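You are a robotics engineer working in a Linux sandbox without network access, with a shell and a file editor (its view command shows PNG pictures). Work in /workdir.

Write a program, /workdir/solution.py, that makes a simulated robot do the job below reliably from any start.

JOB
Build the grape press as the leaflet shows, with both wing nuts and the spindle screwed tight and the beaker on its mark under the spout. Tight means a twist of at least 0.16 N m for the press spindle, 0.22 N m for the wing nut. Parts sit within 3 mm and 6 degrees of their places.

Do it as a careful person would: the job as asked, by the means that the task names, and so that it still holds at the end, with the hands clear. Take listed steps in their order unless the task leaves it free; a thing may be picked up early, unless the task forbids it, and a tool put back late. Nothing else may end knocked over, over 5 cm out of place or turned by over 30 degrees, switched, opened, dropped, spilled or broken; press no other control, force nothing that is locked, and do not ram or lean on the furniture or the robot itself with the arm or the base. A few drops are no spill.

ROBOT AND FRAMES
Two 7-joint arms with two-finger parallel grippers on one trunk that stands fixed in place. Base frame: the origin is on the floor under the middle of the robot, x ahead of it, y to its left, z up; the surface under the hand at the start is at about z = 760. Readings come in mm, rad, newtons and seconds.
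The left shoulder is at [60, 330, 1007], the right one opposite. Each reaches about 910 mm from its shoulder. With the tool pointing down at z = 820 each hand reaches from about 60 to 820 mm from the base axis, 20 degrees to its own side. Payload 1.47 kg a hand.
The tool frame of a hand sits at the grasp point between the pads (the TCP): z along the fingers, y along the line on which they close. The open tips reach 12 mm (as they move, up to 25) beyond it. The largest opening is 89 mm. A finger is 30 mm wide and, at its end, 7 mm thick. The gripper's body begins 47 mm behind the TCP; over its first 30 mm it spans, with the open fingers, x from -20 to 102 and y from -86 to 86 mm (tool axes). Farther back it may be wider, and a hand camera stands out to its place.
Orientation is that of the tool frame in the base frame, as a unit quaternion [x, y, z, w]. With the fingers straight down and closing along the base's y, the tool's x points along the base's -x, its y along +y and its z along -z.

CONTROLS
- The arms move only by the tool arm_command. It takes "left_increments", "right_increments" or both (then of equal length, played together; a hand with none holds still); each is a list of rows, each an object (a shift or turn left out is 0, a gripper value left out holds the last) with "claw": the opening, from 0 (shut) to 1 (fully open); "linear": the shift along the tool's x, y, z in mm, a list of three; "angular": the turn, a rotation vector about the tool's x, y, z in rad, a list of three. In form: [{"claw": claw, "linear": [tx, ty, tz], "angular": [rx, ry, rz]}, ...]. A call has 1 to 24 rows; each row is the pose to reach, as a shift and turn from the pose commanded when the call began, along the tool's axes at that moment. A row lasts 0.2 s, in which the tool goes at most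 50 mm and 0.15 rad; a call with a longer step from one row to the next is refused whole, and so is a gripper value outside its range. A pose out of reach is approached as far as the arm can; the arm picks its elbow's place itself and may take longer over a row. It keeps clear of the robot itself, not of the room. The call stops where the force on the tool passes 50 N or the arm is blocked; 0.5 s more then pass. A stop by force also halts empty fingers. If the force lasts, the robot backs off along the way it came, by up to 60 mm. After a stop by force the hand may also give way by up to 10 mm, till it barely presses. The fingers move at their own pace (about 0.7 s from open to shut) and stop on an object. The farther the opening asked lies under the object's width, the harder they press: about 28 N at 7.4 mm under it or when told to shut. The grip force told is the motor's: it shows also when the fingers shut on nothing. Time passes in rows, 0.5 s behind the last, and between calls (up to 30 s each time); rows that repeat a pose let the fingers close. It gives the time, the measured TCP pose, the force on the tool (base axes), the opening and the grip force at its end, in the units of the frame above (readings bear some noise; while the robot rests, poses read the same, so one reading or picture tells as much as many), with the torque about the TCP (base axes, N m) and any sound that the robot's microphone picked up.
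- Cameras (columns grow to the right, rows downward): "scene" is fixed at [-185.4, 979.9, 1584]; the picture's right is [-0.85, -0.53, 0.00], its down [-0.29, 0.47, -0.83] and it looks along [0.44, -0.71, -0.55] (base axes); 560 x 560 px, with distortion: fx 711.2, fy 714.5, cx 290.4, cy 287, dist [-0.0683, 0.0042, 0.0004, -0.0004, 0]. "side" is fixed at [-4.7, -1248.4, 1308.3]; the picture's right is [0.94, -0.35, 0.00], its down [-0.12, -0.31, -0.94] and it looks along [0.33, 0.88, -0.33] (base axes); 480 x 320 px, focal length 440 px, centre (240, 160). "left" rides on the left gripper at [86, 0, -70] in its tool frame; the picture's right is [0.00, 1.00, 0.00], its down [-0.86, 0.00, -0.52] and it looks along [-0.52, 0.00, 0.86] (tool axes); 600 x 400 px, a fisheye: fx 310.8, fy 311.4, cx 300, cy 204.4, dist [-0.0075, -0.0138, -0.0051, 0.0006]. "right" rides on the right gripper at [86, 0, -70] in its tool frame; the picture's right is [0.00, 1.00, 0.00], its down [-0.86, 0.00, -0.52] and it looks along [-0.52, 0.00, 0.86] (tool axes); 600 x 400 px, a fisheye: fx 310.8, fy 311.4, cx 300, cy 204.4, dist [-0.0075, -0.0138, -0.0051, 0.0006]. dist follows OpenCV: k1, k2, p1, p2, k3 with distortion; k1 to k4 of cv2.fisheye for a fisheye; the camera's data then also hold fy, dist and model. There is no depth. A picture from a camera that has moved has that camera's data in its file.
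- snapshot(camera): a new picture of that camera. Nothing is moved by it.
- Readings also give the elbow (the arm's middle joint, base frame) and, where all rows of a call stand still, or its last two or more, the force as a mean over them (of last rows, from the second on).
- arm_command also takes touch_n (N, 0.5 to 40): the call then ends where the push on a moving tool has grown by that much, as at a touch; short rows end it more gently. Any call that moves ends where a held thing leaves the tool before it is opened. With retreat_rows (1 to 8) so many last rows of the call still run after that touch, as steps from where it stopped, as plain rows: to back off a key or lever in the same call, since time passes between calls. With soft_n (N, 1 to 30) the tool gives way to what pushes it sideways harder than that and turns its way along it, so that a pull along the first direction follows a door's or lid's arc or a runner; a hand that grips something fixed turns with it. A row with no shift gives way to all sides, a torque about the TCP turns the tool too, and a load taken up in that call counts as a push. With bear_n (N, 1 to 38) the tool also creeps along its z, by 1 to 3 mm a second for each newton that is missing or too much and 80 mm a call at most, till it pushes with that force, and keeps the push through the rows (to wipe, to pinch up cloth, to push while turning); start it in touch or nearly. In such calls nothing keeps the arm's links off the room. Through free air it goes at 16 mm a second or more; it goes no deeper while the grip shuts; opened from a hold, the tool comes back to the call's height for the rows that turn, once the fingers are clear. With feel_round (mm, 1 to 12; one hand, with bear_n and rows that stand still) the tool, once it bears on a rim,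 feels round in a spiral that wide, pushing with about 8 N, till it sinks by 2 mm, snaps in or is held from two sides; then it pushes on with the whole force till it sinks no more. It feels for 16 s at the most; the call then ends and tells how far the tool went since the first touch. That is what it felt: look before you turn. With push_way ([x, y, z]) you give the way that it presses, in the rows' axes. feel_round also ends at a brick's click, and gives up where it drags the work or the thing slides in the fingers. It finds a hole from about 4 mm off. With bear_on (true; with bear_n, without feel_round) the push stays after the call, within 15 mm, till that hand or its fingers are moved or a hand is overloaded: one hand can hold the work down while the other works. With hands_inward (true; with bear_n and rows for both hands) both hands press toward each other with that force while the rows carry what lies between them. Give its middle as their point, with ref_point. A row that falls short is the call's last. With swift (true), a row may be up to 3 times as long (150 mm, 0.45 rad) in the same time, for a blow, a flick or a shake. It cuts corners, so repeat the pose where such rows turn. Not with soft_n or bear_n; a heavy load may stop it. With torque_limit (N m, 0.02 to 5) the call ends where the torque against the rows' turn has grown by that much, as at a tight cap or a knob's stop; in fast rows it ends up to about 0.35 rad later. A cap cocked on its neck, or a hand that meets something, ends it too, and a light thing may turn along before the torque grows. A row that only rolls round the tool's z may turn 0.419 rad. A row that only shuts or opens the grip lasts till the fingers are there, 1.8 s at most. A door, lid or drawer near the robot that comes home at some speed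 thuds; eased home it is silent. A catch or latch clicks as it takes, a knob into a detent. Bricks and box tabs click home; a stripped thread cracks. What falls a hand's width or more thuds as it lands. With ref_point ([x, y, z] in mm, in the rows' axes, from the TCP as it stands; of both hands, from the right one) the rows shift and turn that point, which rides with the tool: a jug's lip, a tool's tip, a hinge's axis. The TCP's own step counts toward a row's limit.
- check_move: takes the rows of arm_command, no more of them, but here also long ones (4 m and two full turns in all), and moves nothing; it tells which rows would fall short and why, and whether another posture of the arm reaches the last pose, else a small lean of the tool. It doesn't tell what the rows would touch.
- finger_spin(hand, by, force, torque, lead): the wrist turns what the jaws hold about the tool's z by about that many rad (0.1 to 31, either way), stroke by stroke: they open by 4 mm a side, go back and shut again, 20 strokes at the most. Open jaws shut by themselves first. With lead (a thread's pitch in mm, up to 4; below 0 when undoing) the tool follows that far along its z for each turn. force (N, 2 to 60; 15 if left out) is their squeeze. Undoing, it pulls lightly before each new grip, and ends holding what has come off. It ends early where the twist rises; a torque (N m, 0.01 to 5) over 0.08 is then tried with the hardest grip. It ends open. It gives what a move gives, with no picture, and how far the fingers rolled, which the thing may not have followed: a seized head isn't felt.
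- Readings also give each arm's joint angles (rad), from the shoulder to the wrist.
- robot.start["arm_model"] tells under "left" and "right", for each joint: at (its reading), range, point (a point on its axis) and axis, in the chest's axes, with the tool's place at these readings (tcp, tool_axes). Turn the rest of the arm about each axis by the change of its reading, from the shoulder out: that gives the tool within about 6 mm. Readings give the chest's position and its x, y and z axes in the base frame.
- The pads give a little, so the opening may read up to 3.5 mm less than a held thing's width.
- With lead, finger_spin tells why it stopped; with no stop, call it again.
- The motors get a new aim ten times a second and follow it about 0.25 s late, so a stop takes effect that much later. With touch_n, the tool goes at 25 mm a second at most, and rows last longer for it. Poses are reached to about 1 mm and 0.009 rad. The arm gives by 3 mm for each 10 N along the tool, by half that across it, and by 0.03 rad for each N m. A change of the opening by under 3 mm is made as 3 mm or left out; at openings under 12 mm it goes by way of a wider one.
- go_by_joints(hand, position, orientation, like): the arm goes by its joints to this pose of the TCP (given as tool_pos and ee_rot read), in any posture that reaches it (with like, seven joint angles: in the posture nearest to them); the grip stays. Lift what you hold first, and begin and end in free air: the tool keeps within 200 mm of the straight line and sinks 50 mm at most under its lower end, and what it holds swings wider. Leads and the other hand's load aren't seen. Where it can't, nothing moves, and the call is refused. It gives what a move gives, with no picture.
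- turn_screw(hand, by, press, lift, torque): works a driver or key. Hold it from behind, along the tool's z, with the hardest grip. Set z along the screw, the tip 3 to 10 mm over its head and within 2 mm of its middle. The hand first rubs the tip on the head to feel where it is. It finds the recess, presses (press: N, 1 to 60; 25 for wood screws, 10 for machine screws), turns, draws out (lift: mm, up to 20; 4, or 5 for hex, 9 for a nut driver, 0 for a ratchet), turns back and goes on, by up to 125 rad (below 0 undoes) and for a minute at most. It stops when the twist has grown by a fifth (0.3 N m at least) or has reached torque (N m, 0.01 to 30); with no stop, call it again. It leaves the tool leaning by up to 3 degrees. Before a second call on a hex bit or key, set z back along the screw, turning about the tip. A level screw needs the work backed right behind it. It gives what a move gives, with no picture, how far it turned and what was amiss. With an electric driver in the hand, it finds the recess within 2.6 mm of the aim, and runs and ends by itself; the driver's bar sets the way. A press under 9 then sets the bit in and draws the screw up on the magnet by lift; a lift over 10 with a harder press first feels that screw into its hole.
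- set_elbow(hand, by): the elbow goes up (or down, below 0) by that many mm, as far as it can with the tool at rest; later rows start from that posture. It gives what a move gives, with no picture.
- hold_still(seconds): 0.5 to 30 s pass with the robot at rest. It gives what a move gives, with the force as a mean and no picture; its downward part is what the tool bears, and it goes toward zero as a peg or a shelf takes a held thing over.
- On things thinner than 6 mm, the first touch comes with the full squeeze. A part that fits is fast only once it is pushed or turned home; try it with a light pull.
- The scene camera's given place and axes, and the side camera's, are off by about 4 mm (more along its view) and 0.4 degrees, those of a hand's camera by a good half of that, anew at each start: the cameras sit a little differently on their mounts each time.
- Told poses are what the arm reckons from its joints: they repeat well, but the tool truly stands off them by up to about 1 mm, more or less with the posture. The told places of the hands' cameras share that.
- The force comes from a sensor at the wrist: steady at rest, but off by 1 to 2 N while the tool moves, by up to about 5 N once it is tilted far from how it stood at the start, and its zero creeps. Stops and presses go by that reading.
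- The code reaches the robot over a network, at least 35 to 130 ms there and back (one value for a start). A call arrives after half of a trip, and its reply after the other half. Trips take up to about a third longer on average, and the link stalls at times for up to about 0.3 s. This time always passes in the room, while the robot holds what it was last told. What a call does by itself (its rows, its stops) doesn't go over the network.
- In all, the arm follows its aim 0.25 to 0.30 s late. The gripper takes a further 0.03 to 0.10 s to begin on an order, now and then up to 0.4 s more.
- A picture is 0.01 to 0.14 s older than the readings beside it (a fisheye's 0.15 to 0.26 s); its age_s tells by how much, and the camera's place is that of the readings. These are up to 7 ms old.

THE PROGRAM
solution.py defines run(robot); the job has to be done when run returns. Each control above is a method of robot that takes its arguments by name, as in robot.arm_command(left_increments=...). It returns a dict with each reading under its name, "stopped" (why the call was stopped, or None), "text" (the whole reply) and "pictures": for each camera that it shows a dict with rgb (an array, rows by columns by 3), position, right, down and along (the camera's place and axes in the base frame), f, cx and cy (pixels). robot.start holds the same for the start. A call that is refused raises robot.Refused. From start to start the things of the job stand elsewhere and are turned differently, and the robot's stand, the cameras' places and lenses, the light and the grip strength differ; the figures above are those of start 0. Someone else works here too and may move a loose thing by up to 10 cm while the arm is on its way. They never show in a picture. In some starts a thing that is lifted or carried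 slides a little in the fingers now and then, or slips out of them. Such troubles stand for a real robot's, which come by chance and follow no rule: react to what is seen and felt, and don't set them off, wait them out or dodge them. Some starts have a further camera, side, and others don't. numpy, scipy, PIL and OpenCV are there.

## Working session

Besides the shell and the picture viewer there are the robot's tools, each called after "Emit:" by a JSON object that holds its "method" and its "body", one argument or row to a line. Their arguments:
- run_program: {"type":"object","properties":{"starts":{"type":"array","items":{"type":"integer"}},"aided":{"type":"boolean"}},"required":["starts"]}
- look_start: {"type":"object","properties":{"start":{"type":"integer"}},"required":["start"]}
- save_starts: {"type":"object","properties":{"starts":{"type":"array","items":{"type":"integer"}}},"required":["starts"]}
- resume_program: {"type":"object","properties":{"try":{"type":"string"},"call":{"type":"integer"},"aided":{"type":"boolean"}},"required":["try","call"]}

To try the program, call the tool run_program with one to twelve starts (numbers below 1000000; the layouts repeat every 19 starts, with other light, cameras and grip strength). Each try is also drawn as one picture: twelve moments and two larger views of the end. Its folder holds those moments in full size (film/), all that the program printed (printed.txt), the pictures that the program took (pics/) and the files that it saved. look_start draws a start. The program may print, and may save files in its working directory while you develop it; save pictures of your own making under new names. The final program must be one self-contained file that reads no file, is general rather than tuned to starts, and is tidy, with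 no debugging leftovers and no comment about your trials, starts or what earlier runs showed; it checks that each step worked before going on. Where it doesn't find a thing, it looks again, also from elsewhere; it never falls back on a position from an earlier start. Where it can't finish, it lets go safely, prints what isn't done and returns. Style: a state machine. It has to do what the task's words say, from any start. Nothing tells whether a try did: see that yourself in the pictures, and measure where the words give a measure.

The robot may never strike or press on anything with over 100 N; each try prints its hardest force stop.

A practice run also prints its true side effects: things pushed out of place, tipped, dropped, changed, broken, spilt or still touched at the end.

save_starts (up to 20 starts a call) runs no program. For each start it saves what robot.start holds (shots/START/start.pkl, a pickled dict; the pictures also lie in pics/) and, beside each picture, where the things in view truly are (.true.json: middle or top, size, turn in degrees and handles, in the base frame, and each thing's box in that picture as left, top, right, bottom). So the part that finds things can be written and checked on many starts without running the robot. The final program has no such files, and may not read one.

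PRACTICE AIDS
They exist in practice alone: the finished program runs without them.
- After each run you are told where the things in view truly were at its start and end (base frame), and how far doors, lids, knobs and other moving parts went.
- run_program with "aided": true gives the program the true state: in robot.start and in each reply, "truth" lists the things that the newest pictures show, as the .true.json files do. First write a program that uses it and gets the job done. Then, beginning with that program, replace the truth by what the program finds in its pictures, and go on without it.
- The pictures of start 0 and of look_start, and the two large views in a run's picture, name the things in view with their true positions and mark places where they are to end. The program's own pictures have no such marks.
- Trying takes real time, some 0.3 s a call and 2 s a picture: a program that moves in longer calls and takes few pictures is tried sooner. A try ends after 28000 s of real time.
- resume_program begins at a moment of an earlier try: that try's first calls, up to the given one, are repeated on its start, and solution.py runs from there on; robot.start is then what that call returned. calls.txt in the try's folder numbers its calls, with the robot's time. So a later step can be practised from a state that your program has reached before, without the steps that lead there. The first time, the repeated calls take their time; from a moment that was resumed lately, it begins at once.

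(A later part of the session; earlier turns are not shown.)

View /workdir/pics/a.png

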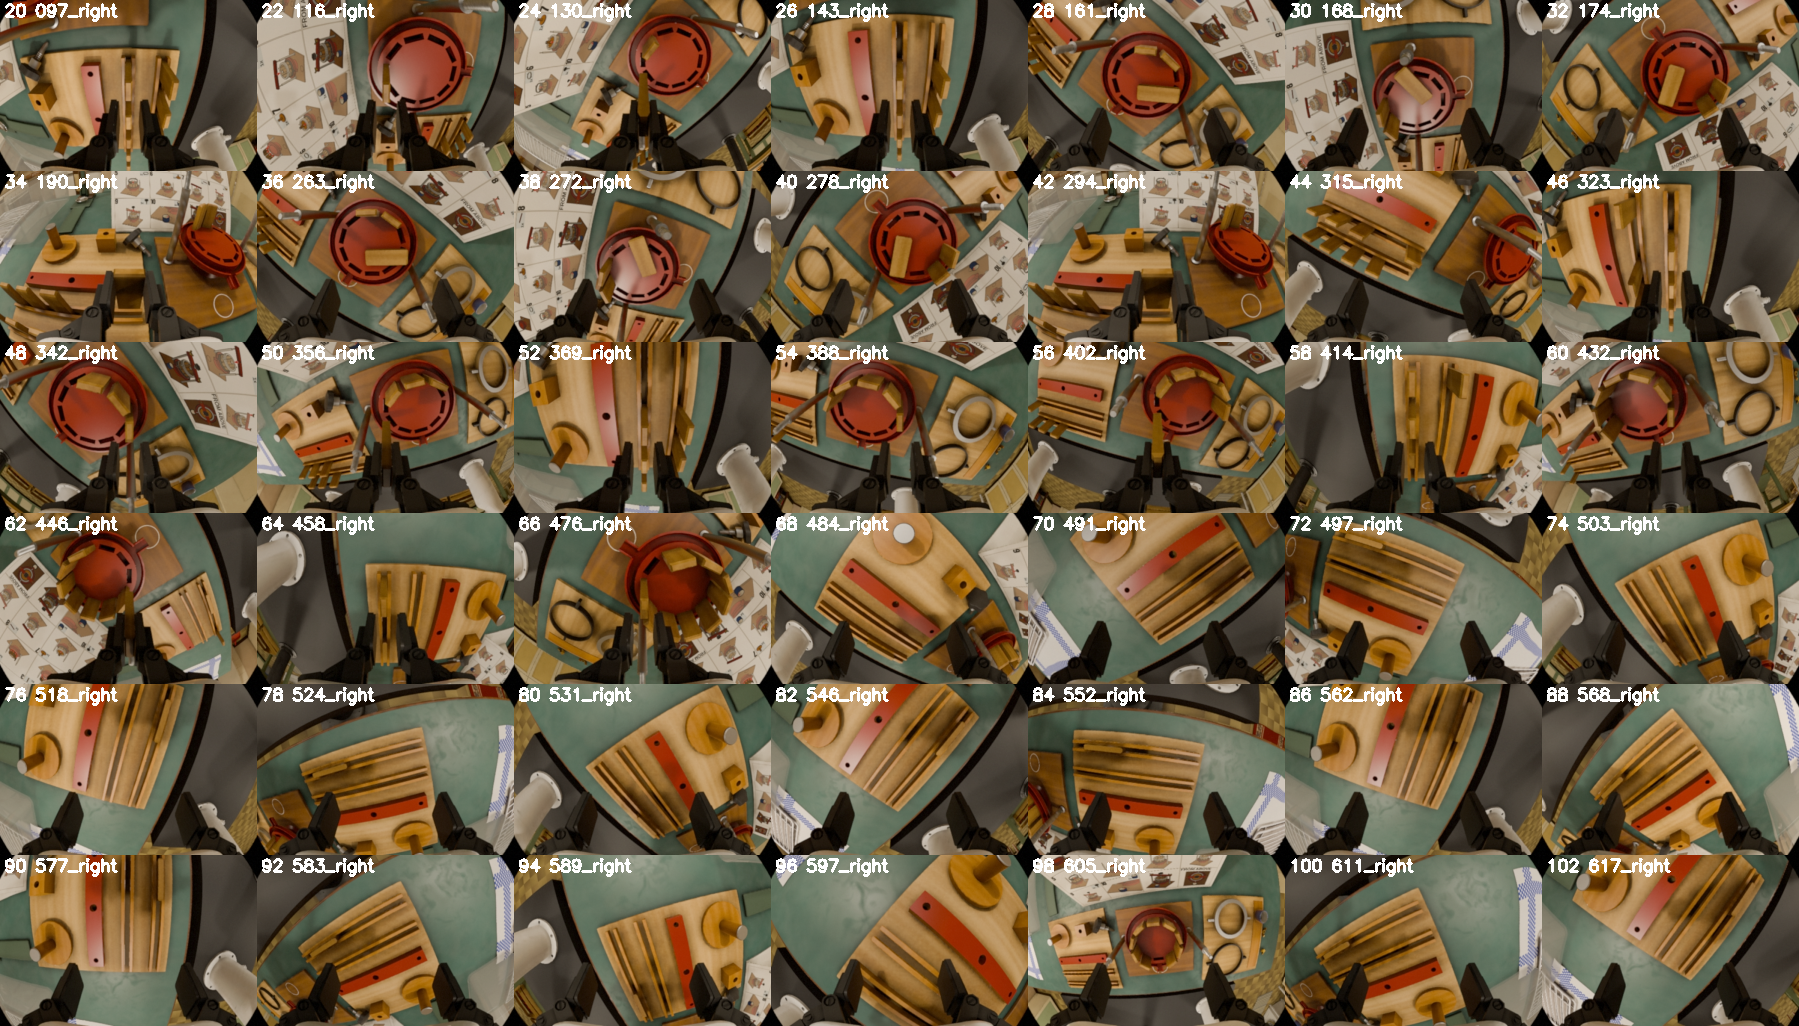

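```bash
cd /workdir; ls; wc -l src/*.py; ls runs 2>/dev/null | tail -15; ls -d 030* 2>/dev/null
```

```text
dev
mk.sh
pics
runs
shots
solution.py
src
start0
tool_list.py
   280 src/a_geom.py
   286 src/b_see.py
   219 src/c_kit.py
    92 src/c_spot.py
   169 src/d_reach.py
   109 src/e_arm.py
   188 src/f_scene.py
   331 src/g_plan.py
    61 src/h_steps.py
   162 src/i_pilot.py
   495 src/j_job.py
  2392 total
028_start117
028_start118
029_start108
030_start119
030_start120
030_start121
030_start122
030_start123
030_start124
030_start125
030_start126
030_start127
030_start128
030_start129
030_start130
```

```bash
cd /workdir; cat src/j_job.py
```

```text
# ---------------------------------------------------------------- the job

ALL_ROUND = (0.55, 0.3, 0.15, 0.5)
TWO_SIDES = (0.25, 0.25)
CLOSE_UP = (0.35, 0.45, 0.3)
FEELERS = np.array([(0, 0), (1, 0), (-1, 0), (0, 1), (0, -1), (2, 0), (-2, 0), *grid((-1.4, 1.4), (-1.4, 1.4))])
SETBACKS = 13


class Job:
    """The state machine: each state is a method that does its work and gives the next state."""

    def __init__(self, robot):
        self.robot = robot
        self.right, self.left = self.arms = [Arm(robot, 'right'), Arm(robot, 'left')]
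        self.scene = Scene([arm.chain.shoulder for arm in self.arms])
        self.pilot = Pilot(self.arms, self.scene)
        self.todo, self.press_in_doubt = list(STEPS), False
        self.arm = self.right
        self.thing = self.carry = self.stroke = self.hold = self.goal = self.near = None
        self.opening, self.setbacks, self.shoves, self.failed, self.bumped = OPEN, 0, 0, [], False

    def run(self, state=None):
        state = state or self.find_press
        while state:
            try:
                state = state()
            except (Trouble, self.robot.Refused) as trouble:
                print(f'{self.step.kind.name}, {state.__name__}: {trouble}')
                state = self.after_trouble(state)

    def after_trouble(self, state):
        self.setbacks += 1
        if state == self.give_up:
            return self.report
        if self.setbacks > SETBACKS:
            return self.give_up
        return state if state in (self.find_press, self.survey_mat, self.survey_rack) else self.recover

    def count_setback(self, complaint):
        self.setbacks += 1
        if self.setbacks > SETBACKS:
            raise Trouble(complaint)

    @property
    def step(self):
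        return self.todo[0]

    @property
    def press(self):
        return self.scene.one(PRESS).T

    # -- finding things

    def locate(self, kind, arm, centre, half, distance, views=()):
        """Finds one of the big things near a place, looking from more and more sides. Gives the pictures."""
        views = list(views)
        for aside in (np.zeros(3), *circle(half, 0, 4)):
            if self.scene.one(kind) or (views and self.scene.search(kind, views, centre, half, count=3)):
                return views
            views = views[-2:] + self.pilot.look_at(centre + aside, distance, TWO_SIDES, arm)
        raise Trouble(f'the {kind.name} is nowhere to be seen')

    def calibrate(self, arm):
        """Puts a hand camera's mount right, and the press's pose with it."""
        arm.camera = Camera(STEADY)
        views = self.pilot.look_at(apply(self.press, (0, 0, PLATE)), 280, ALL_ROUND, arm)
        fit = self.scene.fit_press(views, self.press, 5, camera=arm.camera)
        if len(views) < 3 or fit.match < 0.7 - 0.04 * self.setbacks:
            arm.camera = Camera()
            raise Trouble(f'the {arm.name} camera has no clear view of the press')
        self.scene.move_press(fit.T)

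    def survey(self, tray, arm, side, kinds, small, nooks):
        """Finds a tray beside the press and the parts on it; small ones from close by."""
        views = self.locate(tray, arm, self.press[:3, 3] + (-35, 290 * side, BOARD), 130, 330)
        T = self.scene.one(tray).T
        if tray is RACK:
            self.scene.find_staves(views)
        for kind in kinds:
            self.scene.search(kind, views, T[:3, 3], 230, self.missing(kind))
        for nook in nooks:
            views += self.pilot.look_at(apply(T, nook), 230, (0.35, 0.35), arm)
        self.scene.search(small, views, apply(T, np.mean(nooks, 0)), 170, self.missing(small), count=4 * len(nooks))

    def missing(self, kind):
        return sum(step.kind is kind for step in self.todo) - len(self.scene.loose(kind))

    def inspect(self, kind, point):
        """Pictures of a place from close by. What they show to have moved is followed."""
        top = self.scene.room(fenced=False).ground(point[None, :2], 900)[0]
        views = self.pilot.look_at(np.array([*point[:2], max(point[2], top)]), 200 + kind.radius, CLOSE_UP)
        for thing in self.scene.review(views) if len(views) > 1 else ():
            if fit := self.scene.search_closely(thing.kind, views, thing.centre, 90):
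                self.scene.note(thing.kind, (self.scene.settled(thing.kind, fit) or fit).T)
        return views

    def confirm(self, kind, views, poses):
        """Notes and gives a part if the pictures show it in one of some poses."""
        poses = [T for T in poses if self.scene.is_new(kind, T)]
        if not poses or not kind.shown_by(fit := self.scene.recognise(kind, views, poses, (3, 3, 3, 0.1, 0.1, 0.1))):
            return None
        if kind.lugs or not self.step.fits(inv(self.press) @ fit.T):
            fit = self.scene.settled(kind, fit) or fit
        return self.scene.note(kind, fit.T)

    def second_look(self, kind, T):
        """Notes and gives a part if new pictures, too, show it in a pose or close to it."""
        views = self.inspect(kind, point := apply(T, kind.middle))
        if thing := self.confirm(kind, views, [T]):
            return thing
        fit = self.scene.search_closely(kind, views, point, 35)
        return fit and self.confirm(kind, views, [fit.T])

    def seek(self, kind, near, likely):
        """Looks for a part: in some likely poses, round a place, then all over the work table."""
        tiles = apply(self.press, grid((-110, 70), span(540, 180), [BOARD]))
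        for tile in (near, *sorted(tiles, key=lambda tile: math.dist(tile, near))):
            views = self.inspect(kind, tile)
            if self.missing(kind) < 1:
                return self.scene.loose(kind)[-1]
            thing = self.confirm(kind, views, [T for T in likely if math.dist(T[:2, 3], tile[:2]) < 130])
            if not thing and (fit := self.scene.search_closely(kind, views, tile, 140)):
                thing = self.second_look(kind, fit.T)
            if thing:
                return thing
        return None

    def find_press(self):
        self.scene.things.clear()
        views = self.locate(PRESS, self.right, np.array([520, -100, TABLE]), 250, 440)
        self.locate(LEAFLET, self.right, self.press[:3, 3] + (240, -50, TABLE), 130, 440, views)
        for arm in self.arms[::-1]:
            self.calibrate(arm)
        return self.survey_mat

    def survey_mat(self):
        self.survey(MAT, self.right, -1, (RING, HOOP, BEAKER), NUT, [(-100, -130, BOARD), (20, -130, BOARD)])
        return self.survey_rack

    def survey_rack(self):
        self.survey(RACK, self.left, 1, (YOKE, PLUNGER), SPINDLE, [BLOCK - 20 * EZ])
        return self.next_step

    # -- from one step to the next

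    def next_step(self):
        self.thing, self.carry, self.setbacks, self.shoves, self.failed, self.bumped = None, None, 0, 0, [], False
        self.near = (self.scene.one(MAT if self.step.kind in (HOOP, RING, NUT, BEAKER) else RACK)).centre
        return self.plan if self.scene.loose(self.step.kind) else self.find

    def step_done(self):
        self.todo.pop(0)
        return self.next_step if self.todo else self.finish

    def find(self):
        """Forgets where the part was and looks for it anew."""
        likely = self.step.seatings(self.press) if self.carry else []
        likely += [holder.poses[0] for holder in holders(self.step.kind, self.scene.one(RACK).T)]
        if self.thing in self.scene.things:
            self.scene.things.remove(self.thing)
            likely.append(self.thing.T)
        self.thing = self.seek(self.step.kind, self.near, likely)
        if self.thing is None:
            if self.scene.loose(self.step.kind):
                return self.plan
            self.setbacks += 3
            raise Trouble('it is nowhere to be seen')
        if self.step.kind is YOKE:
            self.tell_top()
        return self.seated if self.step.fits(inv(self.press) @ self.thing.T) else self.plan

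    def tell_top(self):
        """The yoke's two faces look alike. Its top is taken to face up, or else the way that it has rolled."""
        yoke = self.thing
        if yoke.T[:3, 2] @ (*(yoke.centre - self.near)[:2], 200) < -8:
            yoke.move(yoke.T @ flips(18)[1])

    def plan(self):
        """Chooses a part, an arm and a grip; where the part lies too cramped for a good one, a shove."""
        loose = sorted(self.scene.loose(self.step.kind), key=lambda thing: math.dist(thing.centre, self.press[:3, 3]))
        things, place = [self.thing] if self.thing else loose, self.step.place(self.press)
        carry = self.bumped and best_carry(self.arms, self.scene, things, place, 2.5, self.failed)
        carry = carry or best_carry(self.arms, self.scene, things, place, 0.3, self.failed)
        self.thing = carry.thing if carry else things[0]
        self.near = self.thing.centre
        if (not carry or carry.grip.risk) and self.shoves < 2:
            self.stroke = Planner(self.arms, self.scene, self.thing, 0.3).shove(self.scene.table_edge())
            if self.stroke:
                return self.shove
        makeshifts = [lambda: rough_carry(self.arms, self.scene, self.thing, 0.3, self.failed),
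                      lambda: best_carry(self.arms, self.scene, [self.thing], place, -1.5, self.failed),
                      lambda: rough_carry(self.arms, self.scene, self.thing, -1.5, self.failed)]
        for makeshift in np.roll(makeshifts, -(len(self.failed) // 2)):
            carry = carry or makeshift()
        if not carry:
            raise Trouble('no grip fits in')
        self.carry, self.arm = carry, carry.arm
        return self.approach

    def shove(self):
        self.shoves += 1
        self.arm, q, (high, start, *_, end, away) = self.stroke
        self.pilot.travel(self.arm, high, q)
        self.arm.jaws(0)
        self.arm.glide(shifted(start, 30 * EZ), touch_n=8)
        self.arm.trim()
        self.arm.feel(start, 3)
        self.arm.glide(shifted(end, EZ * (self.arm.aim[2, 3] - start[2, 3] + 0.5)), pace=4, touch_n=8)
        self.arm.glide(away)
        self.near = self.near + (end - start)[:3, 3] * 0.7
        return self.find

    # -- taking a part to its place

    def approach(self):
        """Brings the open hand over the part and makes sure that the part is still there."""
        carry, thing = self.carry, self.thing
        self.opening = carry.grip.width + SLACK
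        self.failed.append((self.arm, carry.approach[0]))
        self.pilot.travel(self.arm, carry.approach[-1], carry.q_pick, self.opening)
        fit = self.scene.recognise(thing.kind, [self.arm.look()], [thing.T], (2, 2, 0.4, 1e-3, 1e-3, 1e-3), thing)
        if fit.match < 0.4 or apart(fit.T, thing.T)[0] > 4.5:
            raise Trouble('it is not where it was')
        thing.move(fit.T)
        return self.grasp

    def grasp(self):
        arm, grip = self.arm, self.carry.grip
        tool = self.thing.T @ grip.T
        arm.glide(tool @ pose((0, 0, -32)), touch_n=8)
        arm.trim()
        idle = arm.force
        free = arm.feel(tool, 5)
        self.bumped = apply(inv(arm.T), tool[:3, 3])[2] > grip.spare
        if self.bumped:
            raise Trouble('the fingers met something')
        if free and self.scene.room(self.thing).hand_clearance(shifted(tool, -2 * EZ), self.opening, 0) < 0:
            arm.feel(shifted(tool, -3 * EZ), 2.5)
        arm.jaws(0)
        if not self.grips():
            raise Trouble('the fingers did not take it')
        self.hold = shifted(inv(grip.T), apply(inv(arm.T), tool[:3, 3]) * (1, 0, 1))
        aside = (self.carry.lift[0] - self.carry.approach[0])[:3, 3]
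        free = arm.glide(shifted(arm.aim, aside), shifted(arm.aim, aside + 20 * EZ), touch_n=10)
        self.make_sure_of_hold()
        if not free or idle[2] - arm.force[2] > self.thing.kind.weight + 1.5:
            raise Trouble('it is caught on something')
        return self.transport

    def grips(self):
        return self.carry.grip.least < self.arm.gap < self.carry.grip.width + 3

    def make_sure_of_hold(self):
        if not self.grips():
            raise Trouble('it has left the fingers')

    def transport(self):
        self.pilot.travel(self.arm, self.carry.lower[-1], self.carry.q_place, None, self.thing, self.hold)
        return self.align

    def align(self):
        """Sees, in one picture, how the part sits in the fingers and where the press stands."""
        arm, thing, carry = self.arm, self.thing, self.carry
        self.make_sure_of_hold()
        view = arm.look()
        fit = fit_in_hand(thing.kind, self.hold, view)
        hold = inv(view.tool) @ fit.T
        slid, swung = apart(inv(hold) @ pose(12 * EZ), inv(self.hold) @ pose(12 * EZ))
        if fit.match > 0.25 and swung < 0.35:
            self.hold = hold
        if carry.place.final and (self.hold is not hold or slid > 8):
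            raise Trouble('it has shifted in the fingers')
        self.goal = carry.goal
        thing.move(view.tool @ self.hold)
        if carry.place.final:
            seat = inv(self.press) @ carry.goal
            self.track_press([view])
            self.goal = self.press @ seat
        return self.seat

    def seat(self):
        """Lowers the part into its place. Where it lands on a rim, tries aside: first the way it may have swung."""
        arm, place = self.arm, self.carry.place
        tool = self.goal @ inv(self.hold)
        arm.glide(shifted(tool, place.aside + EZ * (arm.aim[2, 3] - tool[2, 3])))
        above = place.entry + 5
        across = unit(tool[:3, 1] * (1, 1, 0))
        for aside in FEELERS[:None if place.entry else 1] @ (np.cross(across, EZ), across) * self.thing.kind.play:
            ways = [place.aside + EZ * above, place.aside + 1.5 * EZ, 4 * EZ] if place.aside.any() else [EZ * above]
            if arm.glide(*[shifted(tool, aside + way) for way in ways], touch_n=6):
                arm.trim()
            height = self.push_down(tool[2, 3], self.step.push if place.final else 5)
            self.make_sure_of_hold()
            if height < (min(0.7 * place.entry, 12) or 12):
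                return self.release
            above = max(above, height + 4)
            arm.shift(EZ * (above - height), touch_n=20)
        raise Trouble('it does not go in')

    def push_down(self, bottom, force):
        """Pushes the held part down as long as it sinks. Gives how high it stays over its place."""
        arm, before = self.arm, np.inf
        while 1.0 < (height := arm.T[2, 3] - bottom) < before - 0.7:
            if before < np.inf:
                arm.aim = pose(arm.T[:3, 3], arm.aim[:3, :3])
            arm.feel(shifted(arm.aim, EZ * (bottom - 2.5 - arm.aim[2, 3])), force, 16)
            before = height
        return height

    def release(self):
        self.thing.move(self.arm.T @ self.hold)
        self.near = self.thing.centre
        self.let_go(math.dist(self.carry.leave[0][:3, 3], self.carry.leave[-1][:3, 3]))
        if not self.carry.place.final:
            self.failed = []
            self.count_setback('it does not come into a good grip')
            return self.find
        return self.check

    def let_go(self, back=50):
        self.hold = None
        self.arm.jaws(max(self.opening, self.arm.gap))
        self.arm.glide(self.arm.aim @ pose((0, 0, -back)), pace=20)

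    def check(self):
        """Looks whether the part sits in its place."""
        thing, views = self.thing, [self.arm.look()]
        for last in (False, True):
            self.track_press(views)
            fit = self.scene.recognise(thing.kind, views, [thing.T], (1.5, 1.5, 1.5, 0.03, 0.03, 0.1), thing)
            if fit.match > 0.4 and self.step.fits(inv(self.press) @ fit.T):
                thing.move(fit.T)
                return self.seated
            views = last or self.pilot.look_at(thing.centre, 240, CLOSE_UP, self.arm)
        raise Trouble('it does not sit right')

    def track_press(self, views):
        """Follows the small shifts of the press."""
        fit = self.scene.fit_press(views, self.press, 2, self.thing)
        self.press_in_doubt = fit.match < 0.3
        if self.press_in_doubt:
            raise Trouble('the press is not where it was')
        self.scene.move_press(fit.T)

    def seated(self):
        thing, step = self.thing, self.step
        thing.seat = step.nearest(inv(self.press) @ thing.T)
        thing.move(self.press @ thing.seat)
        return self.take_head if step.thread else self.step_done

    # -- screwing

    def take_head(self):
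        """Brings the open hand down round the head of a nut or of the spindle."""
        thing, thread = self.thing, self.step.thread
        grip = downward((0, 0, thread.tips + finger_tip(thread.width)), 0)
        options = [(abs(arm.chain.roll(q) + 1.6) + 3 * arm.chain.strain(q) + (arm is not self.arm), arm, spin @ grip, q)
                   for arm in self.arms for spin in spins(round(2 * math.pi / thread.period))
                   for q in arm.chain.postures(thing.T @ pose(55 * EZ) @ spin @ grip)]
        if not options:
            raise Trouble('its head is out of reach')
        _, arm, grip, q = min(options, key=lambda option: option[0])
        self.arm, self.opening = arm, thread.sweep
        self.pilot.travel(arm, thing.T @ pose(55 * EZ) @ grip, q, self.opening)
        view = arm.look()
        self.track_press([view])
        fit = self.scene.refit(thing, [view], (0.4, 0.4, 1, 0.01, 0.01, 0.1), 4, 3, 2, 2)
        if fit.match < 0.35:
            raise Trouble('its head is not where it was')
        tool = flat(*fit.T[:3, 3], yaw_of(fit.T)) @ grip
        arm.glide(shifted(tool, 30 * EZ))
        arm.trim()
        if not arm.feel(tool, 5):
            raise Trouble('the fingers met something')
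        self.goal = shifted(tool, EZ * (self.step.seat[2, 3] - thread.sink - fit.T[2, 3]))
        return self.screw

    def screw(self):
        """Turns the head stroke by stroke, following the thread down, till the twist rises."""
        arm, thread = self.arm, self.step.thread
        tool, home = arm.aim, self.goal[2, 3]
        left = 2 * math.pi * ((tool[2, 3] - home) / thread.pitch + 3)
        end = thread.period * math.floor(5 / thread.period) / 2
        while left > 0:
            self.shut_on_head()
            stroke = end - arm.roll
            rolls = np.linspace(0, stroke, math.ceil(stroke / 0.22) + 1)[1:]
            sinks = np.minimum(rolls * thread.pitch / (2 * math.pi), tool[2, 3] - home)
            poses = [tool @ pose(EZ * (sink + 1), rot(EZ * roll)) for roll, sink in zip(rolls, sinks)]
            if not arm.play(poses, torque_limit=0.13):
                arm.aim = flat(*tool[:2, 3], arm.T[2, 3], yaw_of(arm.aim) - yaw_of(tool)) @ pose(matrix=tool[:3, :3])
                return self.tighten
            left -= stroke
            tool = self.roll_back(poses[-1] @ pose(-EZ), 2 * end)
        raise Trouble('the thread does not take')

    def shut_on_head(self):
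        self.arm.jaws(0)
        if abs(self.arm.gap - self.step.thread.width) > 4:
            raise Trouble('the fingers did not take its head')

    def roll_back(self, tool, angle):
        """Opens the fingers and turns them back round the head. Gives the tool's new pose."""
        self.arm.play([tool], self.opening)
        rolls = np.linspace(0, angle, math.ceil(angle / 0.4) + 1)[1:]
        if not self.arm.play([tool @ turn(-EZ * roll) for roll in rolls]):
            raise Trouble('the fingers met something')
        return self.arm.aim

    def tighten(self):
        """Turns on in small steps till the twist is well over what is asked."""
        arm, thread = self.arm, self.step.thread
        self.roll_back(arm.aim, thread.period * max(0, math.ceil((arm.roll - 1) / thread.period)))
        arm.rest()
        idle, twists = arm.moment[2], [0, 0]
        self.shut_on_head()
        while np.mean(twists[-3:]) < thread.twist and twists[-1] < 1.7 * thread.twist:
            if arm.roll > 2.8:
                return self.screw_on
            arm.play([arm.aim @ turn(EZ * (0.05 if twists[-1] < 0.6 * thread.twist else 0.02))] * 3)
            twists.append(arm.moment[2] - idle)
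        self.let_go(55)
        return self.check_home

    def screw_on(self):
        self.count_setback('it does not get tight')
        self.roll_back(self.arm.aim, math.pi)
        return self.screw

    def check_home(self):
        """Looks whether the tight part is all the way down."""
        thing, step, views = self.thing, self.step, [self.arm.look()]
        self.track_press(views)
        give = (0.4, 0.4, 2, 0.01, 0.01, 0.15)
        fit = self.scene.recognise(thing.kind, views, step.seatings(self.press), give, thing)
        if fit.match < 0.35 or fit.T[2, 3] > step.seat[2, 3] - step.thread.sink + 2.5:
            raise Trouble('it is tight before it is down')
        thing.seat = step.nearest(inv(self.press) @ fit.T)
        thing.move(self.press @ thing.seat)
        return self.step_done

    # -- when something goes wrong, and the end

    def recover(self):
        """Frees the hand, then takes a new look at the press and the part."""
        self.free_hand()
        if self.press_in_doubt or self.setbacks % 3 == 0:
            self.find_press_again()
        return self.find

    def find_press_again(self):
        views = self.pilot.look_at(apply(self.press, (0, 0, 850)), 340, CLOSE_UP)
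        if len(views) < 2 or (fit := self.scene.search_press(views, self.thing)).match < 0.45:
            raise Trouble('the press is nowhere to be seen')
        self.scene.move_press(fit.T)
        self.press_in_doubt = False

    def free_hand(self):
        """Puts a held part back where it was taken from, and draws the hand away."""
        arm, carry = self.arm, self.carry
        if self.hold is not None and self.grips():
            at_goal = apart(arm.aim, carry.lower[0])[0] < apart(arm.aim, carry.lift[0])[0]
            if at_goal and arm.aim[2, 3] < carry.lower[-1][2, 3]:
                arm.shift(EZ * (carry.lower[-1][2, 3] - arm.aim[2, 3]), touch_n=20)
            if math.dist(arm.aim[:2, 3], carry.lift[0][:2, 3]) > 8:
                self.pilot.travel(arm, carry.lift[-1], carry.q_pick, None, self.thing, self.hold)
            arm.feel(carry.lift[0], 6, 30)
        elif self.hold is not None:
            self.near = np.array([*arm.T[:2, 3], BOARD])
        cramped = self.scene.room().clearance(placed(load_balls(arm.gap), arm.T), BERTH) < BERTH
        if cramped or self.hold is not None:
            self.let_go(50 if cramped or self.grips() else 0)

    def give_up(self):
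        self.free_hand()
        return self.finish

    def finish(self):
        for arm in self.arms:
            with contextlib.suppress(Trouble, self.robot.Refused):
                self.pilot.park(arm)
        return self.report

    def report(self):
        if self.todo:
            print('Not done:', ', '.join(step.kind.name for step in self.todo))
        else:
            print('The grape press is built.')


def run(robot):
    Job(robot).run()
```

```bash
cd /workdir; cat src/g_plan.py src/h_steps.py
```

```text
# ---------------------------------------------------------------- grips

FREE = 20.0
SLACK = 10.0
ACROSS_X = turn(EZ * math.pi / 2)


def lean(T):
    """How far a tool is from pointing straight down."""
    return math.pi - tilt_of(T)


class Grip:
    """A way to hold a part: the tool's pose in the part's frame, and how far the fingers may stop short of it."""

    def __init__(self, pinch, T, cost, spare):
        self.T, self.cost, self.spare = T, cost, spare
        self.width, self.least, self.risk = pinch.width, pinch.least, pinch.risk


class Pinch:
    """Two opposite faces of a part, across the y of a frame; xs and zs bound where they may be held.

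    skew: how far each face lies aside of the other, along x. risk: how readily the part turns out of the pinch.
    least: the smallest opening at which the shut fingers still hold the part.
    """

    TURNS = [turn(EY * k * math.pi / 12) @ turn(EZ * flip) for k in range(24) for flip in (0, math.pi)]

    def __init__(self, T, width, xs, zs, cost=0.0, skew=0.0, step=2.5, risk=0.0, least=None):
        self.T, self.width, self.cost, self.step, self.risk = T, width, cost, step, risk
        self.least = least or max(0.45 * width, width - 6)
        self.patches = np.array([grid(np.linspace(*xs, 5) + side * skew, [0], np.linspace(*zs, 5)) for side in (-1, 1)])

    @functools.cache
    def grips(self, k):
        """The grips with the tool in the k-th turn about the closing axis, the firmest first."""
        x, _, z = np.moveaxis(self.patches @ self.TURNS[k][:3, :3], 2, 0)
        out = []
        for aside, depth in grid(span(15, 1.2 * self.step), np.arange(z.min() + 2, z.max() + 8, self.step)):
            inside = np.minimum(15 - np.abs(x - x.mean() - aside), np.minimum(depth - z, 34 - depth + z))
            cover = np.clip(inside / 4, 0, 1).mean(1).min()
            if cover > 0.25:
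                tcp = pose((x.mean() + aside, 0, depth - finger_tip(self.width)))
                cost = self.risk + 1.5 * (1 - cover) ** 2 + 0.012 * abs(aside) + 0.003 * (depth - z.min())
                out.append(Grip(self, self.T @ self.TURNS[k] @ tcp, cost, np.clip(depth - z.min() - 7, 3, 6)))
        return sorted(out, key=lambda grip: grip.cost)


def rough_pinches(thing, heading):
    """Level pinches across a part as it lies, from all round, whatever faces they meet."""
    for spin in spins(18, math.pi):
        T = inv(thing.T) @ flat(*thing.centre, heading) @ spin
        corners = apply(inv(T), thing.kind.corners)
        ends = corners[[corners[:, 1].argmin(), corners[:, 1].argmax()]]
        width, askew = ends[1, 1] - ends[0, 1], np.linalg.norm((ends[1] - ends[0])[::2])
        if width < OPEN - SLACK:
            yield Pinch(T @ pose(ends.mean(0)), width, (-3, 3), (-3, 3), askew / width, step=1.5, least=2.5)


def spins(count, period=2 * math.pi):
    return [turn(EZ * period * k / count) for k in range(count)]


def flips(height):
    return [np.eye(4), pose((0, 0, height), rot(EX * math.pi))]


PINCHES = {
    STAVE: [Pinch(flip @ across, width, (-half, half), zs, cost + extra) for flip in flips(76)
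            for across, width, half, cost in ((ACROSS_X, 9, 12, 0), (np.eye(4), 28, 3, 0.2))
            for zs, extra in (((54, 73), 0), ((34, 54), 0.5))]
    + [Pinch(pose((0, 0, 38), rot(EX * math.pi / 2)), 76, (-2.5, 2.5), (-12, 12), 1, step=1.5)],
    HOOP: [Pinch(spin, 7, (69, 88), (1, 15)) for spin in spins(2)]
    + [Pinch(spin @ pose((0, 64.5, 0)), 5.3, (-10, 10), (1, 15), 1) for spin in spins(8)],
    RING: [Pinch(spin, 7, (69, 88), (1, 13)) for spin in spins(2)]
    + [Pinch(spin @ pose((0, 59.5, 0)), 15, (-10, 10), (5, 19), 1) for spin in spins(8)],
    PLUNGER: [Pinch(spin, 24, (0, 0), zs, cost) for spin in spins(6, math.pi)
              for zs, cost in (((57, 75), 0), ((35, 55), 0.5))],
    YOKE: [Pinch(ACROSS_X, 30, (x - 10, x + 10), (2, 17), abs(x) / 80) for x in (0, -40, 40)]
    + [Pinch(pose((x, 0, 9), rot(EX * math.pi / 2)), 18, (-4, 4), (-10, 10), 0.5) for x in (-10, 10)],
    NUT: [Pinch(turn(EZ * roll) @ ACROSS_X, 39.7, (-0.5, 0.5), (15, 21), 0, 13 * roll, 1, 4 * abs(roll))
          for roll in (0, -0.13, 0.13, -0.26, 0.26)]
    + [Pinch(np.eye(4), 17, (-2, 2), (4, 12), 0.1)]
    + [Pinch(pose((0, 0, 11.1), rot(EX * math.pi / 2)), 22.2, xs, (-1.5, 1.5), cost, skew, 1.2)
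       for xs, skew, cost in (((-1, 1), 10.5, 0.2), ((7, 12), 0, 0.8), ((-12, -7), 0, 0.8))],
    SPINDLE: [Pinch(spin, width, (0, 0), zs, cost) for spin in spins(12, math.pi)
              for width, zs, cost in ((51.5, (-2, 11), 0), (21.4, (-17, -6), 0.6), (9.5, (-45, -25), 1))]
    + [Pinch(spin @ pose((0, 0, 4.1), rot(EX * math.pi / 2)), 15.8, (-8, 8), (13, 23), 0.7) for spin in spins(12)],
    BEAKER: [Pinch(spin, 48, (0, 0), (14, 34)) for spin in spins(6, math.pi)],
}
SYMMETRIES = {
    STAVE: [spin @ flip for spin in spins(2) for flip in flips(76)],
    HOOP: [spin @ flip for spin in spins(2) for flip in flips(16)],
    RING: spins(2), YOKE: spins(2), PLUNGER: spins(12), NUT: spins(12), SPINDLE: spins(12), BEAKER: spins(12),
}


# ---------------------------------------------------------------- planning a carry

class Place:
    """Where a part is to be put down: the poses that will do, how deep it sinks in, and its way in from aside."""

    def __init__(self, poses, entry=0.0, aside=np.zeros(3), final=False):
        self.poses, self.entry, self.aside, self.final = poses, entry, aside, final


class Carry:
    """A planned carry. The ways are rows of tool poses from the work out into free air."""

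    def __init__(self, cost, arm, thing, grip, place, goal, ways, postures):
        self.cost, self.arm, self.thing, self.grip, self.place, self.goal = cost, arm, thing, grip, place, goal
        self.approach, self.lift, self.lower, self.leave = ways
        self.q_pick, self.q_place = postures


def load_balls(gap, kind=None, hold=None):
    """Balls round the hand and the part in it, in the tool's frame."""
    hand = hand_balls(round(gap), False)[0]
    return hand if kind is None else np.vstack([hand, placed(kind.balls, hold)])


def way_out(T, direction, room, balls, least=30.0):
    """Tool poses along a direction, up to the first one in free air."""
    way = [T]
    for far in np.arange(15, 240, 15):
        way.append(shifted(T, far * direction))
        if far >= least and room.clearance(placed(balls, way[-1]), FREE) >= FREE:
            return way
    return None


class Planner:
    """Finds an arm and a grip that take a part from where it lies to a place."""

    def __init__(self, arms, scene, thing, margin, failed=(), but=(), pinches=()):
        self.arms, self.thing, self.margin, self.failed = arms, thing, margin, failed
        self.pinches = list(pinches) or PINCHES[thing.kind]
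        self.room = scene.room(thing, *but, fenced=margin > 0)
        self.own = Room(thing.kind.shape.solids)
        self.measured, self.reached = {}, {}

    @staticmethod
    def bearing(T):
        return tuple(np.rint(T[:3, :2].ravel() * 40))

    def postures(self, arm, T):
        key = (arm, *np.rint(T[:3, 3] / 40), self.bearing(T))
        if key not in self.reached:
            self.reached[key] = arm.chain.postures(T)
        return self.reached[key]

    def clearance(self, room, tool, gap):
        """The hand's clearance. A pose too near one that was found cramped needs no measuring."""
        earlier = self.measured.setdefault((room, gap, self.bearing(tool)), [])
        for position, clearance in earlier:
            far = math.dist(position, tool[:3, 3])
            if far < 0.3 or clearance + far < self.margin:
                return clearance
        earlier.append((tuple(tool[:3, 3]), room.hand_clearance(tool, gap, self.margin)))
        return earlier[-1][1]

    def elbow_room(self, grip, goal):
        """The hand's clearance at both ends together, or None if it doesn't fit in, open or shut."""
        least = [6.0, 6.0]
        for gap, (end, T) in itertools.product((grip.width + SLACK, grip.width), enumerate((self.thing.T, goal))):
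            least[end] = min(least[end], self.clearance(self.room, T @ grip.T, gap))
            if least[end] < self.margin:
                return None
        return sum(least) if self.clearance(self.own, grip.T, grip.width + SLACK) >= self.margin else None

    def doubt(self, grip):
        """What speaks against a grip that is like those that have failed (each an arm and its tool's pose)."""
        gaps = [apart(self.thing.T @ grip.T, tool) for _, tool in self.failed]
        return sum(0.6 * max(0, 1 - far / 12 - angle / 0.5) for far, angle in gaps)

    def ways(self, grip, T, aside):
        """For the part at a pose: the ways out of the open hand and of the loaded hand, or None."""
        kind, tool, gap = self.thing.kind, T @ grip.T, grip.width + SLACK
        empty = way_out(tool, -tool[:3, 2], Room(self.room.solids + kind.shape.bodies(T)), load_balls(gap), 45)
        loaded = way_out(shifted(tool, aside), EZ, self.room, load_balls(grip.width, kind, inv(grip.T)))
        if empty and loaded and all(self.clearance(self.room, step, width) >= self.margin - 0.7
                                    for width, way in ((grip.width, loaded), (gap, empty)) for step in way[:7]):
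            return empty, loaded
        return None

    def posture(self, arm, first, second):
        """The strain and the posture with which an arm goes in along one way and out along another."""
        for q in self.postures(arm, first[0]):
            q = arm.chain.solve(first[-1], q, stiff=40)
            path = q is not None and arm.chain.follow([first[-1], first[0], second[-1]], q)
            if path and all(arm.chain.clear(q, load_balls(OPEN), self.room, 14) for q in path):
                return max(map(arm.chain.strain, path)), q
        return None

    def options(self, place):
        """The tool's turns at both ends that are worth trying, the most upright first."""
        out = []
        for pinch in self.pinches:
            for k, turned in enumerate(Pinch.TURNS):
                tool = pinch.T @ turned
                if (low := lean(self.thing.T @ tool)) < 1.2:
                    out += [(pinch.cost + 0.7 * low ** 2 + 0.6 * high ** 2, pinch, k, goal)
                            for goal in place.poses if (high := lean(goal @ tool)) < 1.75]
        return sorted(out, key=lambda option: option[0])

    def carries(self, grip, place, goal, cost):
        """The carries with one grip, one for each arm that can do it."""
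        arms = [arm for arm in self.arms if all(self.postures(arm, T @ grip.T) for T in (self.thing.T, goal))]
        near = apart(self.thing.T, goal)[0] < 25
        here = arms and self.ways(grip, self.thing.T, place.aside * near)
        there = here and self.ways(grip, goal, place.aside)
        for arm in arms if there else ():
            start = self.posture(arm, *here)
            end = start and self.posture(arm, *there[::-1])
            if end:
                bias = 0.1 * self.arms.index(arm) + 0.15 * sum(arm is failed for failed, _ in self.failed)
                yield Carry(cost + 0.4 * max(start[0], end[0]) ** 2 + bias, arm, self.thing,
                            grip, place, goal, (*here, *there[::-1]), (start[1], end[1]))

    def carry(self, place):
        """The best carry to a place, or None."""
        found, bound = [], np.inf
        for base, pinch, k, goal in self.options(place):
            if base > bound or len(found) > 12:
                break
            fitting = []
            for grip in pinch.grips(k):
                if base + grip.cost > bound or len(fitting) > 8:
                    break
                if (room := self.elbow_room(grip, goal)) is not None:
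                    fitting.append((base + grip.cost + 0.05 * (12 - room) + self.doubt(grip), grip))
            for cost, grip in sorted(fitting, key=lambda pair: pair[0])[:3]:
                if cost < bound and (carries := list(self.carries(grip, place, goal, cost))):
                    found += carries
                    bound = min(carry.cost for carry in found) - 0.08
                    break
        return min(found, key=lambda carry: carry.cost, default=None)

    def shove(self, table_edge):
        """An arm, its posture and a stroke of its shut fingers that pushes the part out into the open; or None."""
        thing = self.thing
        corners = apply(thing.T, thing.kind.corners)
        low, top = corners[:, 2].min(), corners[:, 2].max()
        walls = Room([table_edge, *(solid for solid in self.room.solids if solid.corners[:, 2].max() > low + 4)])

        def openness(*shifts):
            return np.mean([walls.clearance(placed(thing.kind.balls, shifted(thing.T, by)), 20) for by in shifts])
        ways = [(openness(8 * way, 18 * way, 30 * way) - openness(np.zeros(3)), way) for way in circle(1, 0, 12)]
        for way in [way for gain, way in sorted(ways, key=lambda pair: -pair[0]) if gain > 4]:
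            behind = thing.centre + way * (((corners - thing.centre) @ way).min() - 15)
            for z, side, arm in itertools.product(np.arange(low + 2, top - 3, 2), (1, -1), self.arms):
                start = downward((*behind[:2], z + finger_tip(0)), math.atan2(side * way[0], -side * way[1]))
                stroke = [shifted(start, far * way + up * EZ)
                          for far, up in ((0, 90), (0, 0), (18, 0), (36, 0), (28, 90))]
                if all(self.room.hand_clearance(T, 0, 1) >= 1 for T in stroke):
                    if posture := self.posture(arm, stroke[1::-1], stroke[3:]):
                        return arm, posture[1], stroke
        return None


# ---------------------------------------------------------------- changing the grip

ON_SIDE = turn(EX * math.pi / 2)
RESTS = {
    STAVE: [(turn(EY * math.pi / 2), SYMMETRIES[STAVE])],
    NUT: [(np.eye(4), spins(12)), (ON_SIDE, spins(2))],
    SPINDLE: [(turn(EX * 1.22), spins(6))],
    BEAKER: [(np.eye(4), spins(12)), (ON_SIDE, spins(12))],
    YOKE: [(np.eye(4), spins(2)), (turn(EY * 0.82), spins(2))],  # Let go on an edge, it tips onto its broad face.
    **{kind: [(np.eye(4), SYMMETRIES[kind])] for kind in (HOOP, RING, PLUNGER)},
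}


def holders(kind, rack):
    """The places on the rack that hold a part ready for a firm grip."""
    if kind is STAVE:
        return [Place([rack @ pose((x, y, BOARD)) @ same for same in SYMMETRIES[kind]], 15)
                for y in span(104, 52) for x in RAILS[::-1]]
    if kind is NUT:
        return [Place([rack @ flat(x, y, 792.3, yaw) @ ON_SIDE @ same for same in spins(2)])
                for y in (-70, 20) for x in RAILS[::-1] for yaw in (0, math.pi)]
    return [Place([rack @ pose(BLOCK + 18 * EZ) @ same for same in spins(12)], 38)] if kind is SPINDLE else []


def perches(scene, thing, rests, places=()):
    """Free places to put a part down for a new grip: of those given, and on the trays in each way of resting."""
    kind, places, spots = thing.kind, list(places), []
    standing = Room([body for body in scene.bodies(thing) if body.corners[:, 2].max() > BOARD + 1])
    for tray in (MAT, RACK):
        points = apply(scene.one(tray).T, grid(span(100, 20), span(80, 20), [BOARD]))
        spots.append(max(points, key=lambda point: standing.clearance(np.array([[*point, 0]]), 120)))
    for (rest, symmetries), point in itertools.product(rests, spots):
        on_ground = shifted(rest, -np.array([*apply(rest, kind.middle)[:2], apply(rest, kind.corners)[:, 2].min()]))
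        for spin in spins(6) if tilt_of(rest) > 0.1 or len(symmetries) < 4 else spins(1):
            places.append(Place([pose(point) @ spin @ on_ground @ same for same in symmetries]))
    others = scene.room(thing, scene.one(RACK), scene.one(MAT), fenced=False)
    return [place for place in places if others.clearance(placed(kind.balls, place.poses[0]), 6) >= 6
            and min(far + 50 * angle for far, angle in (apart(T, thing.T) for T in place.poses)) > 20]


def detour(arms, scene, thing, place, margin, failed):
    """A carry to a perch from which a part can be taken to its place; else to any perch, or None."""
    planner, fallback = Planner(arms, scene, thing, margin, failed), None
    for perch in perches(scene, thing, RESTS[thing.kind], holders(thing.kind, scene.one(RACK).T))[:20]:
        if carry := planner.carry(perch):
            if Planner(arms, scene, Thing(thing.kind, carry.goal), margin, but=[thing]).carry(place):
                return carry
            fallback = fallback or carry
    return fallback


def best_carry(arms, scene, things, place, margin, failed):
    """A carry for the first part that has one: straight to its place if the grip is firm, else by way of a perch."""
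    for thing in things:
        carry = Planner(arms, scene, thing, margin, failed).carry(place)
        if not carry or carry.grip.cost > 0.3:
            other = detour(arms, scene, thing, place, margin, failed)
            carry = other if other and (not carry or other.grip.cost < carry.grip.cost - 0.15) else carry
        if carry:
            return carry
    return None


def rough_carry(arms, scene, thing, margin, failed):
    """A carry of a part that lies too cramped for its proper grips, just as it lies, out into the open."""
    planner = Planner(arms, scene, thing, margin, failed, pinches=rough_pinches(thing, yaw_of(scene.one(RACK).T)))
    carries = (planner.carry(perch) for perch in perches(scene, thing, [(pose(matrix=thing.T[:3, :3]), spins(1))]))
    return next(filter(None, carries), None)


# ---------------------------------------------------------------- the leaflet's steps

class Thread:
    """How a part is screwed down: its pitch, how far it sinks and the twist (N m) that it is given.

    Its head looks alike after a turn by period. It is held across its width, the fingertips at
    the height tips, and the fingers pass round it when they are opened to sweep.
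    """

    def __init__(self, pitch, sink, twist, period, width, tips, sweep):
        self.pitch, self.sink, self.twist = pitch, sink, twist
        self.period, self.width, self.tips, self.sweep = period, width, tips, sweep


class Step:
    """One part and its seat, in the frame of the press; within is how far off it may be seen there."""

    def __init__(self, kind, seat, entry, push, aside=(0, 0, 0), thread=None, within=2.5):
        self.kind, self.seat, self.entry, self.push, self.within = kind, seat, entry, push, within
        self.aside, self.thread = np.array(aside, float), thread

    def place(self, press):
        return Place([press @ self.seat @ symmetry for symmetry in SYMMETRIES[self.kind]],
                     self.entry, press[:3, :3] @ self.aside, final=True)

    def seatings(self, press):
        """The poses in which the part may be seen in its seat."""
        if not self.thread:
            return [press @ self.seat]
        period, sink = self.thread.period, self.thread.sink
        return [press @ shifted(self.seat, -EZ * sunk) @ spin
                for sunk in np.linspace(0, sink, round(sink / 3)) for spin in spins(round(period / 0.35), period)]

    def nearest(self, T):
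        """The way of sitting in the seat that is most like a pose on the press."""
        if len(SYMMETRIES[self.kind]) > 4:
            sunk = np.clip(self.seat[2, 3] - T[2, 3], 0, self.thread.sink if self.thread else 0)
            return flat(*self.seat[:2, 3], self.seat[2, 3] - sunk, yaw_of(T))
        return min((self.seat @ same for same in SYMMETRIES[self.kind]), key=lambda seat: apart(seat, T)[1])

    def fits(self, T):
        """Whether a pose on the press is near enough to the seat."""
        seat = self.nearest(T)
        off = math.dist(apply(seat, self.kind.middle), apply(T, self.kind.middle))
        return off < self.within and apart(seat, T)[1] < (0.16 if self.thread else 0.08)


NUT_THREAD = Thread(pitch=1.25, sink=7.5, twist=0.37, period=math.pi, width=17, tips=4, sweep=52)
SPINDLE_THREAD = Thread(pitch=2, sink=13, twist=0.25, period=math.pi / 3, width=51.5, tips=-6, sweep=63)
STEPS = [
    *(Step(STAVE, slot_frame(k) @ pose((0, 0, PLATE - 16)), 16, 10) for k in (0, 1, -1, 2, -2, 3, -3, 4, -4, 5)),
    Step(HOOP, pose((0, 0, PLATE)), 60, 8),
    Step(RING, pose((0, 0, PLATE + 44)), 16, 8),
    Step(PLUNGER, pose((0, 0, PLATE)), 63, 6),
    Step(YOKE, pose((0, 0, SHOULDER)), 32, 8),
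    *(Step(NUT, pose((0, y, ROD_TOP - 6.5)), 6.5, 5, thread=NUT_THREAD) for y in (100, -100)),
    Step(SPINDLE, pose((0, 0, SHOULDER + 49)), 25, 5, thread=SPINDLE_THREAD),
    Step(BEAKER, pose(MARK), 0, 4, aside=(-22, 0, 3), within=1.8),
]
```

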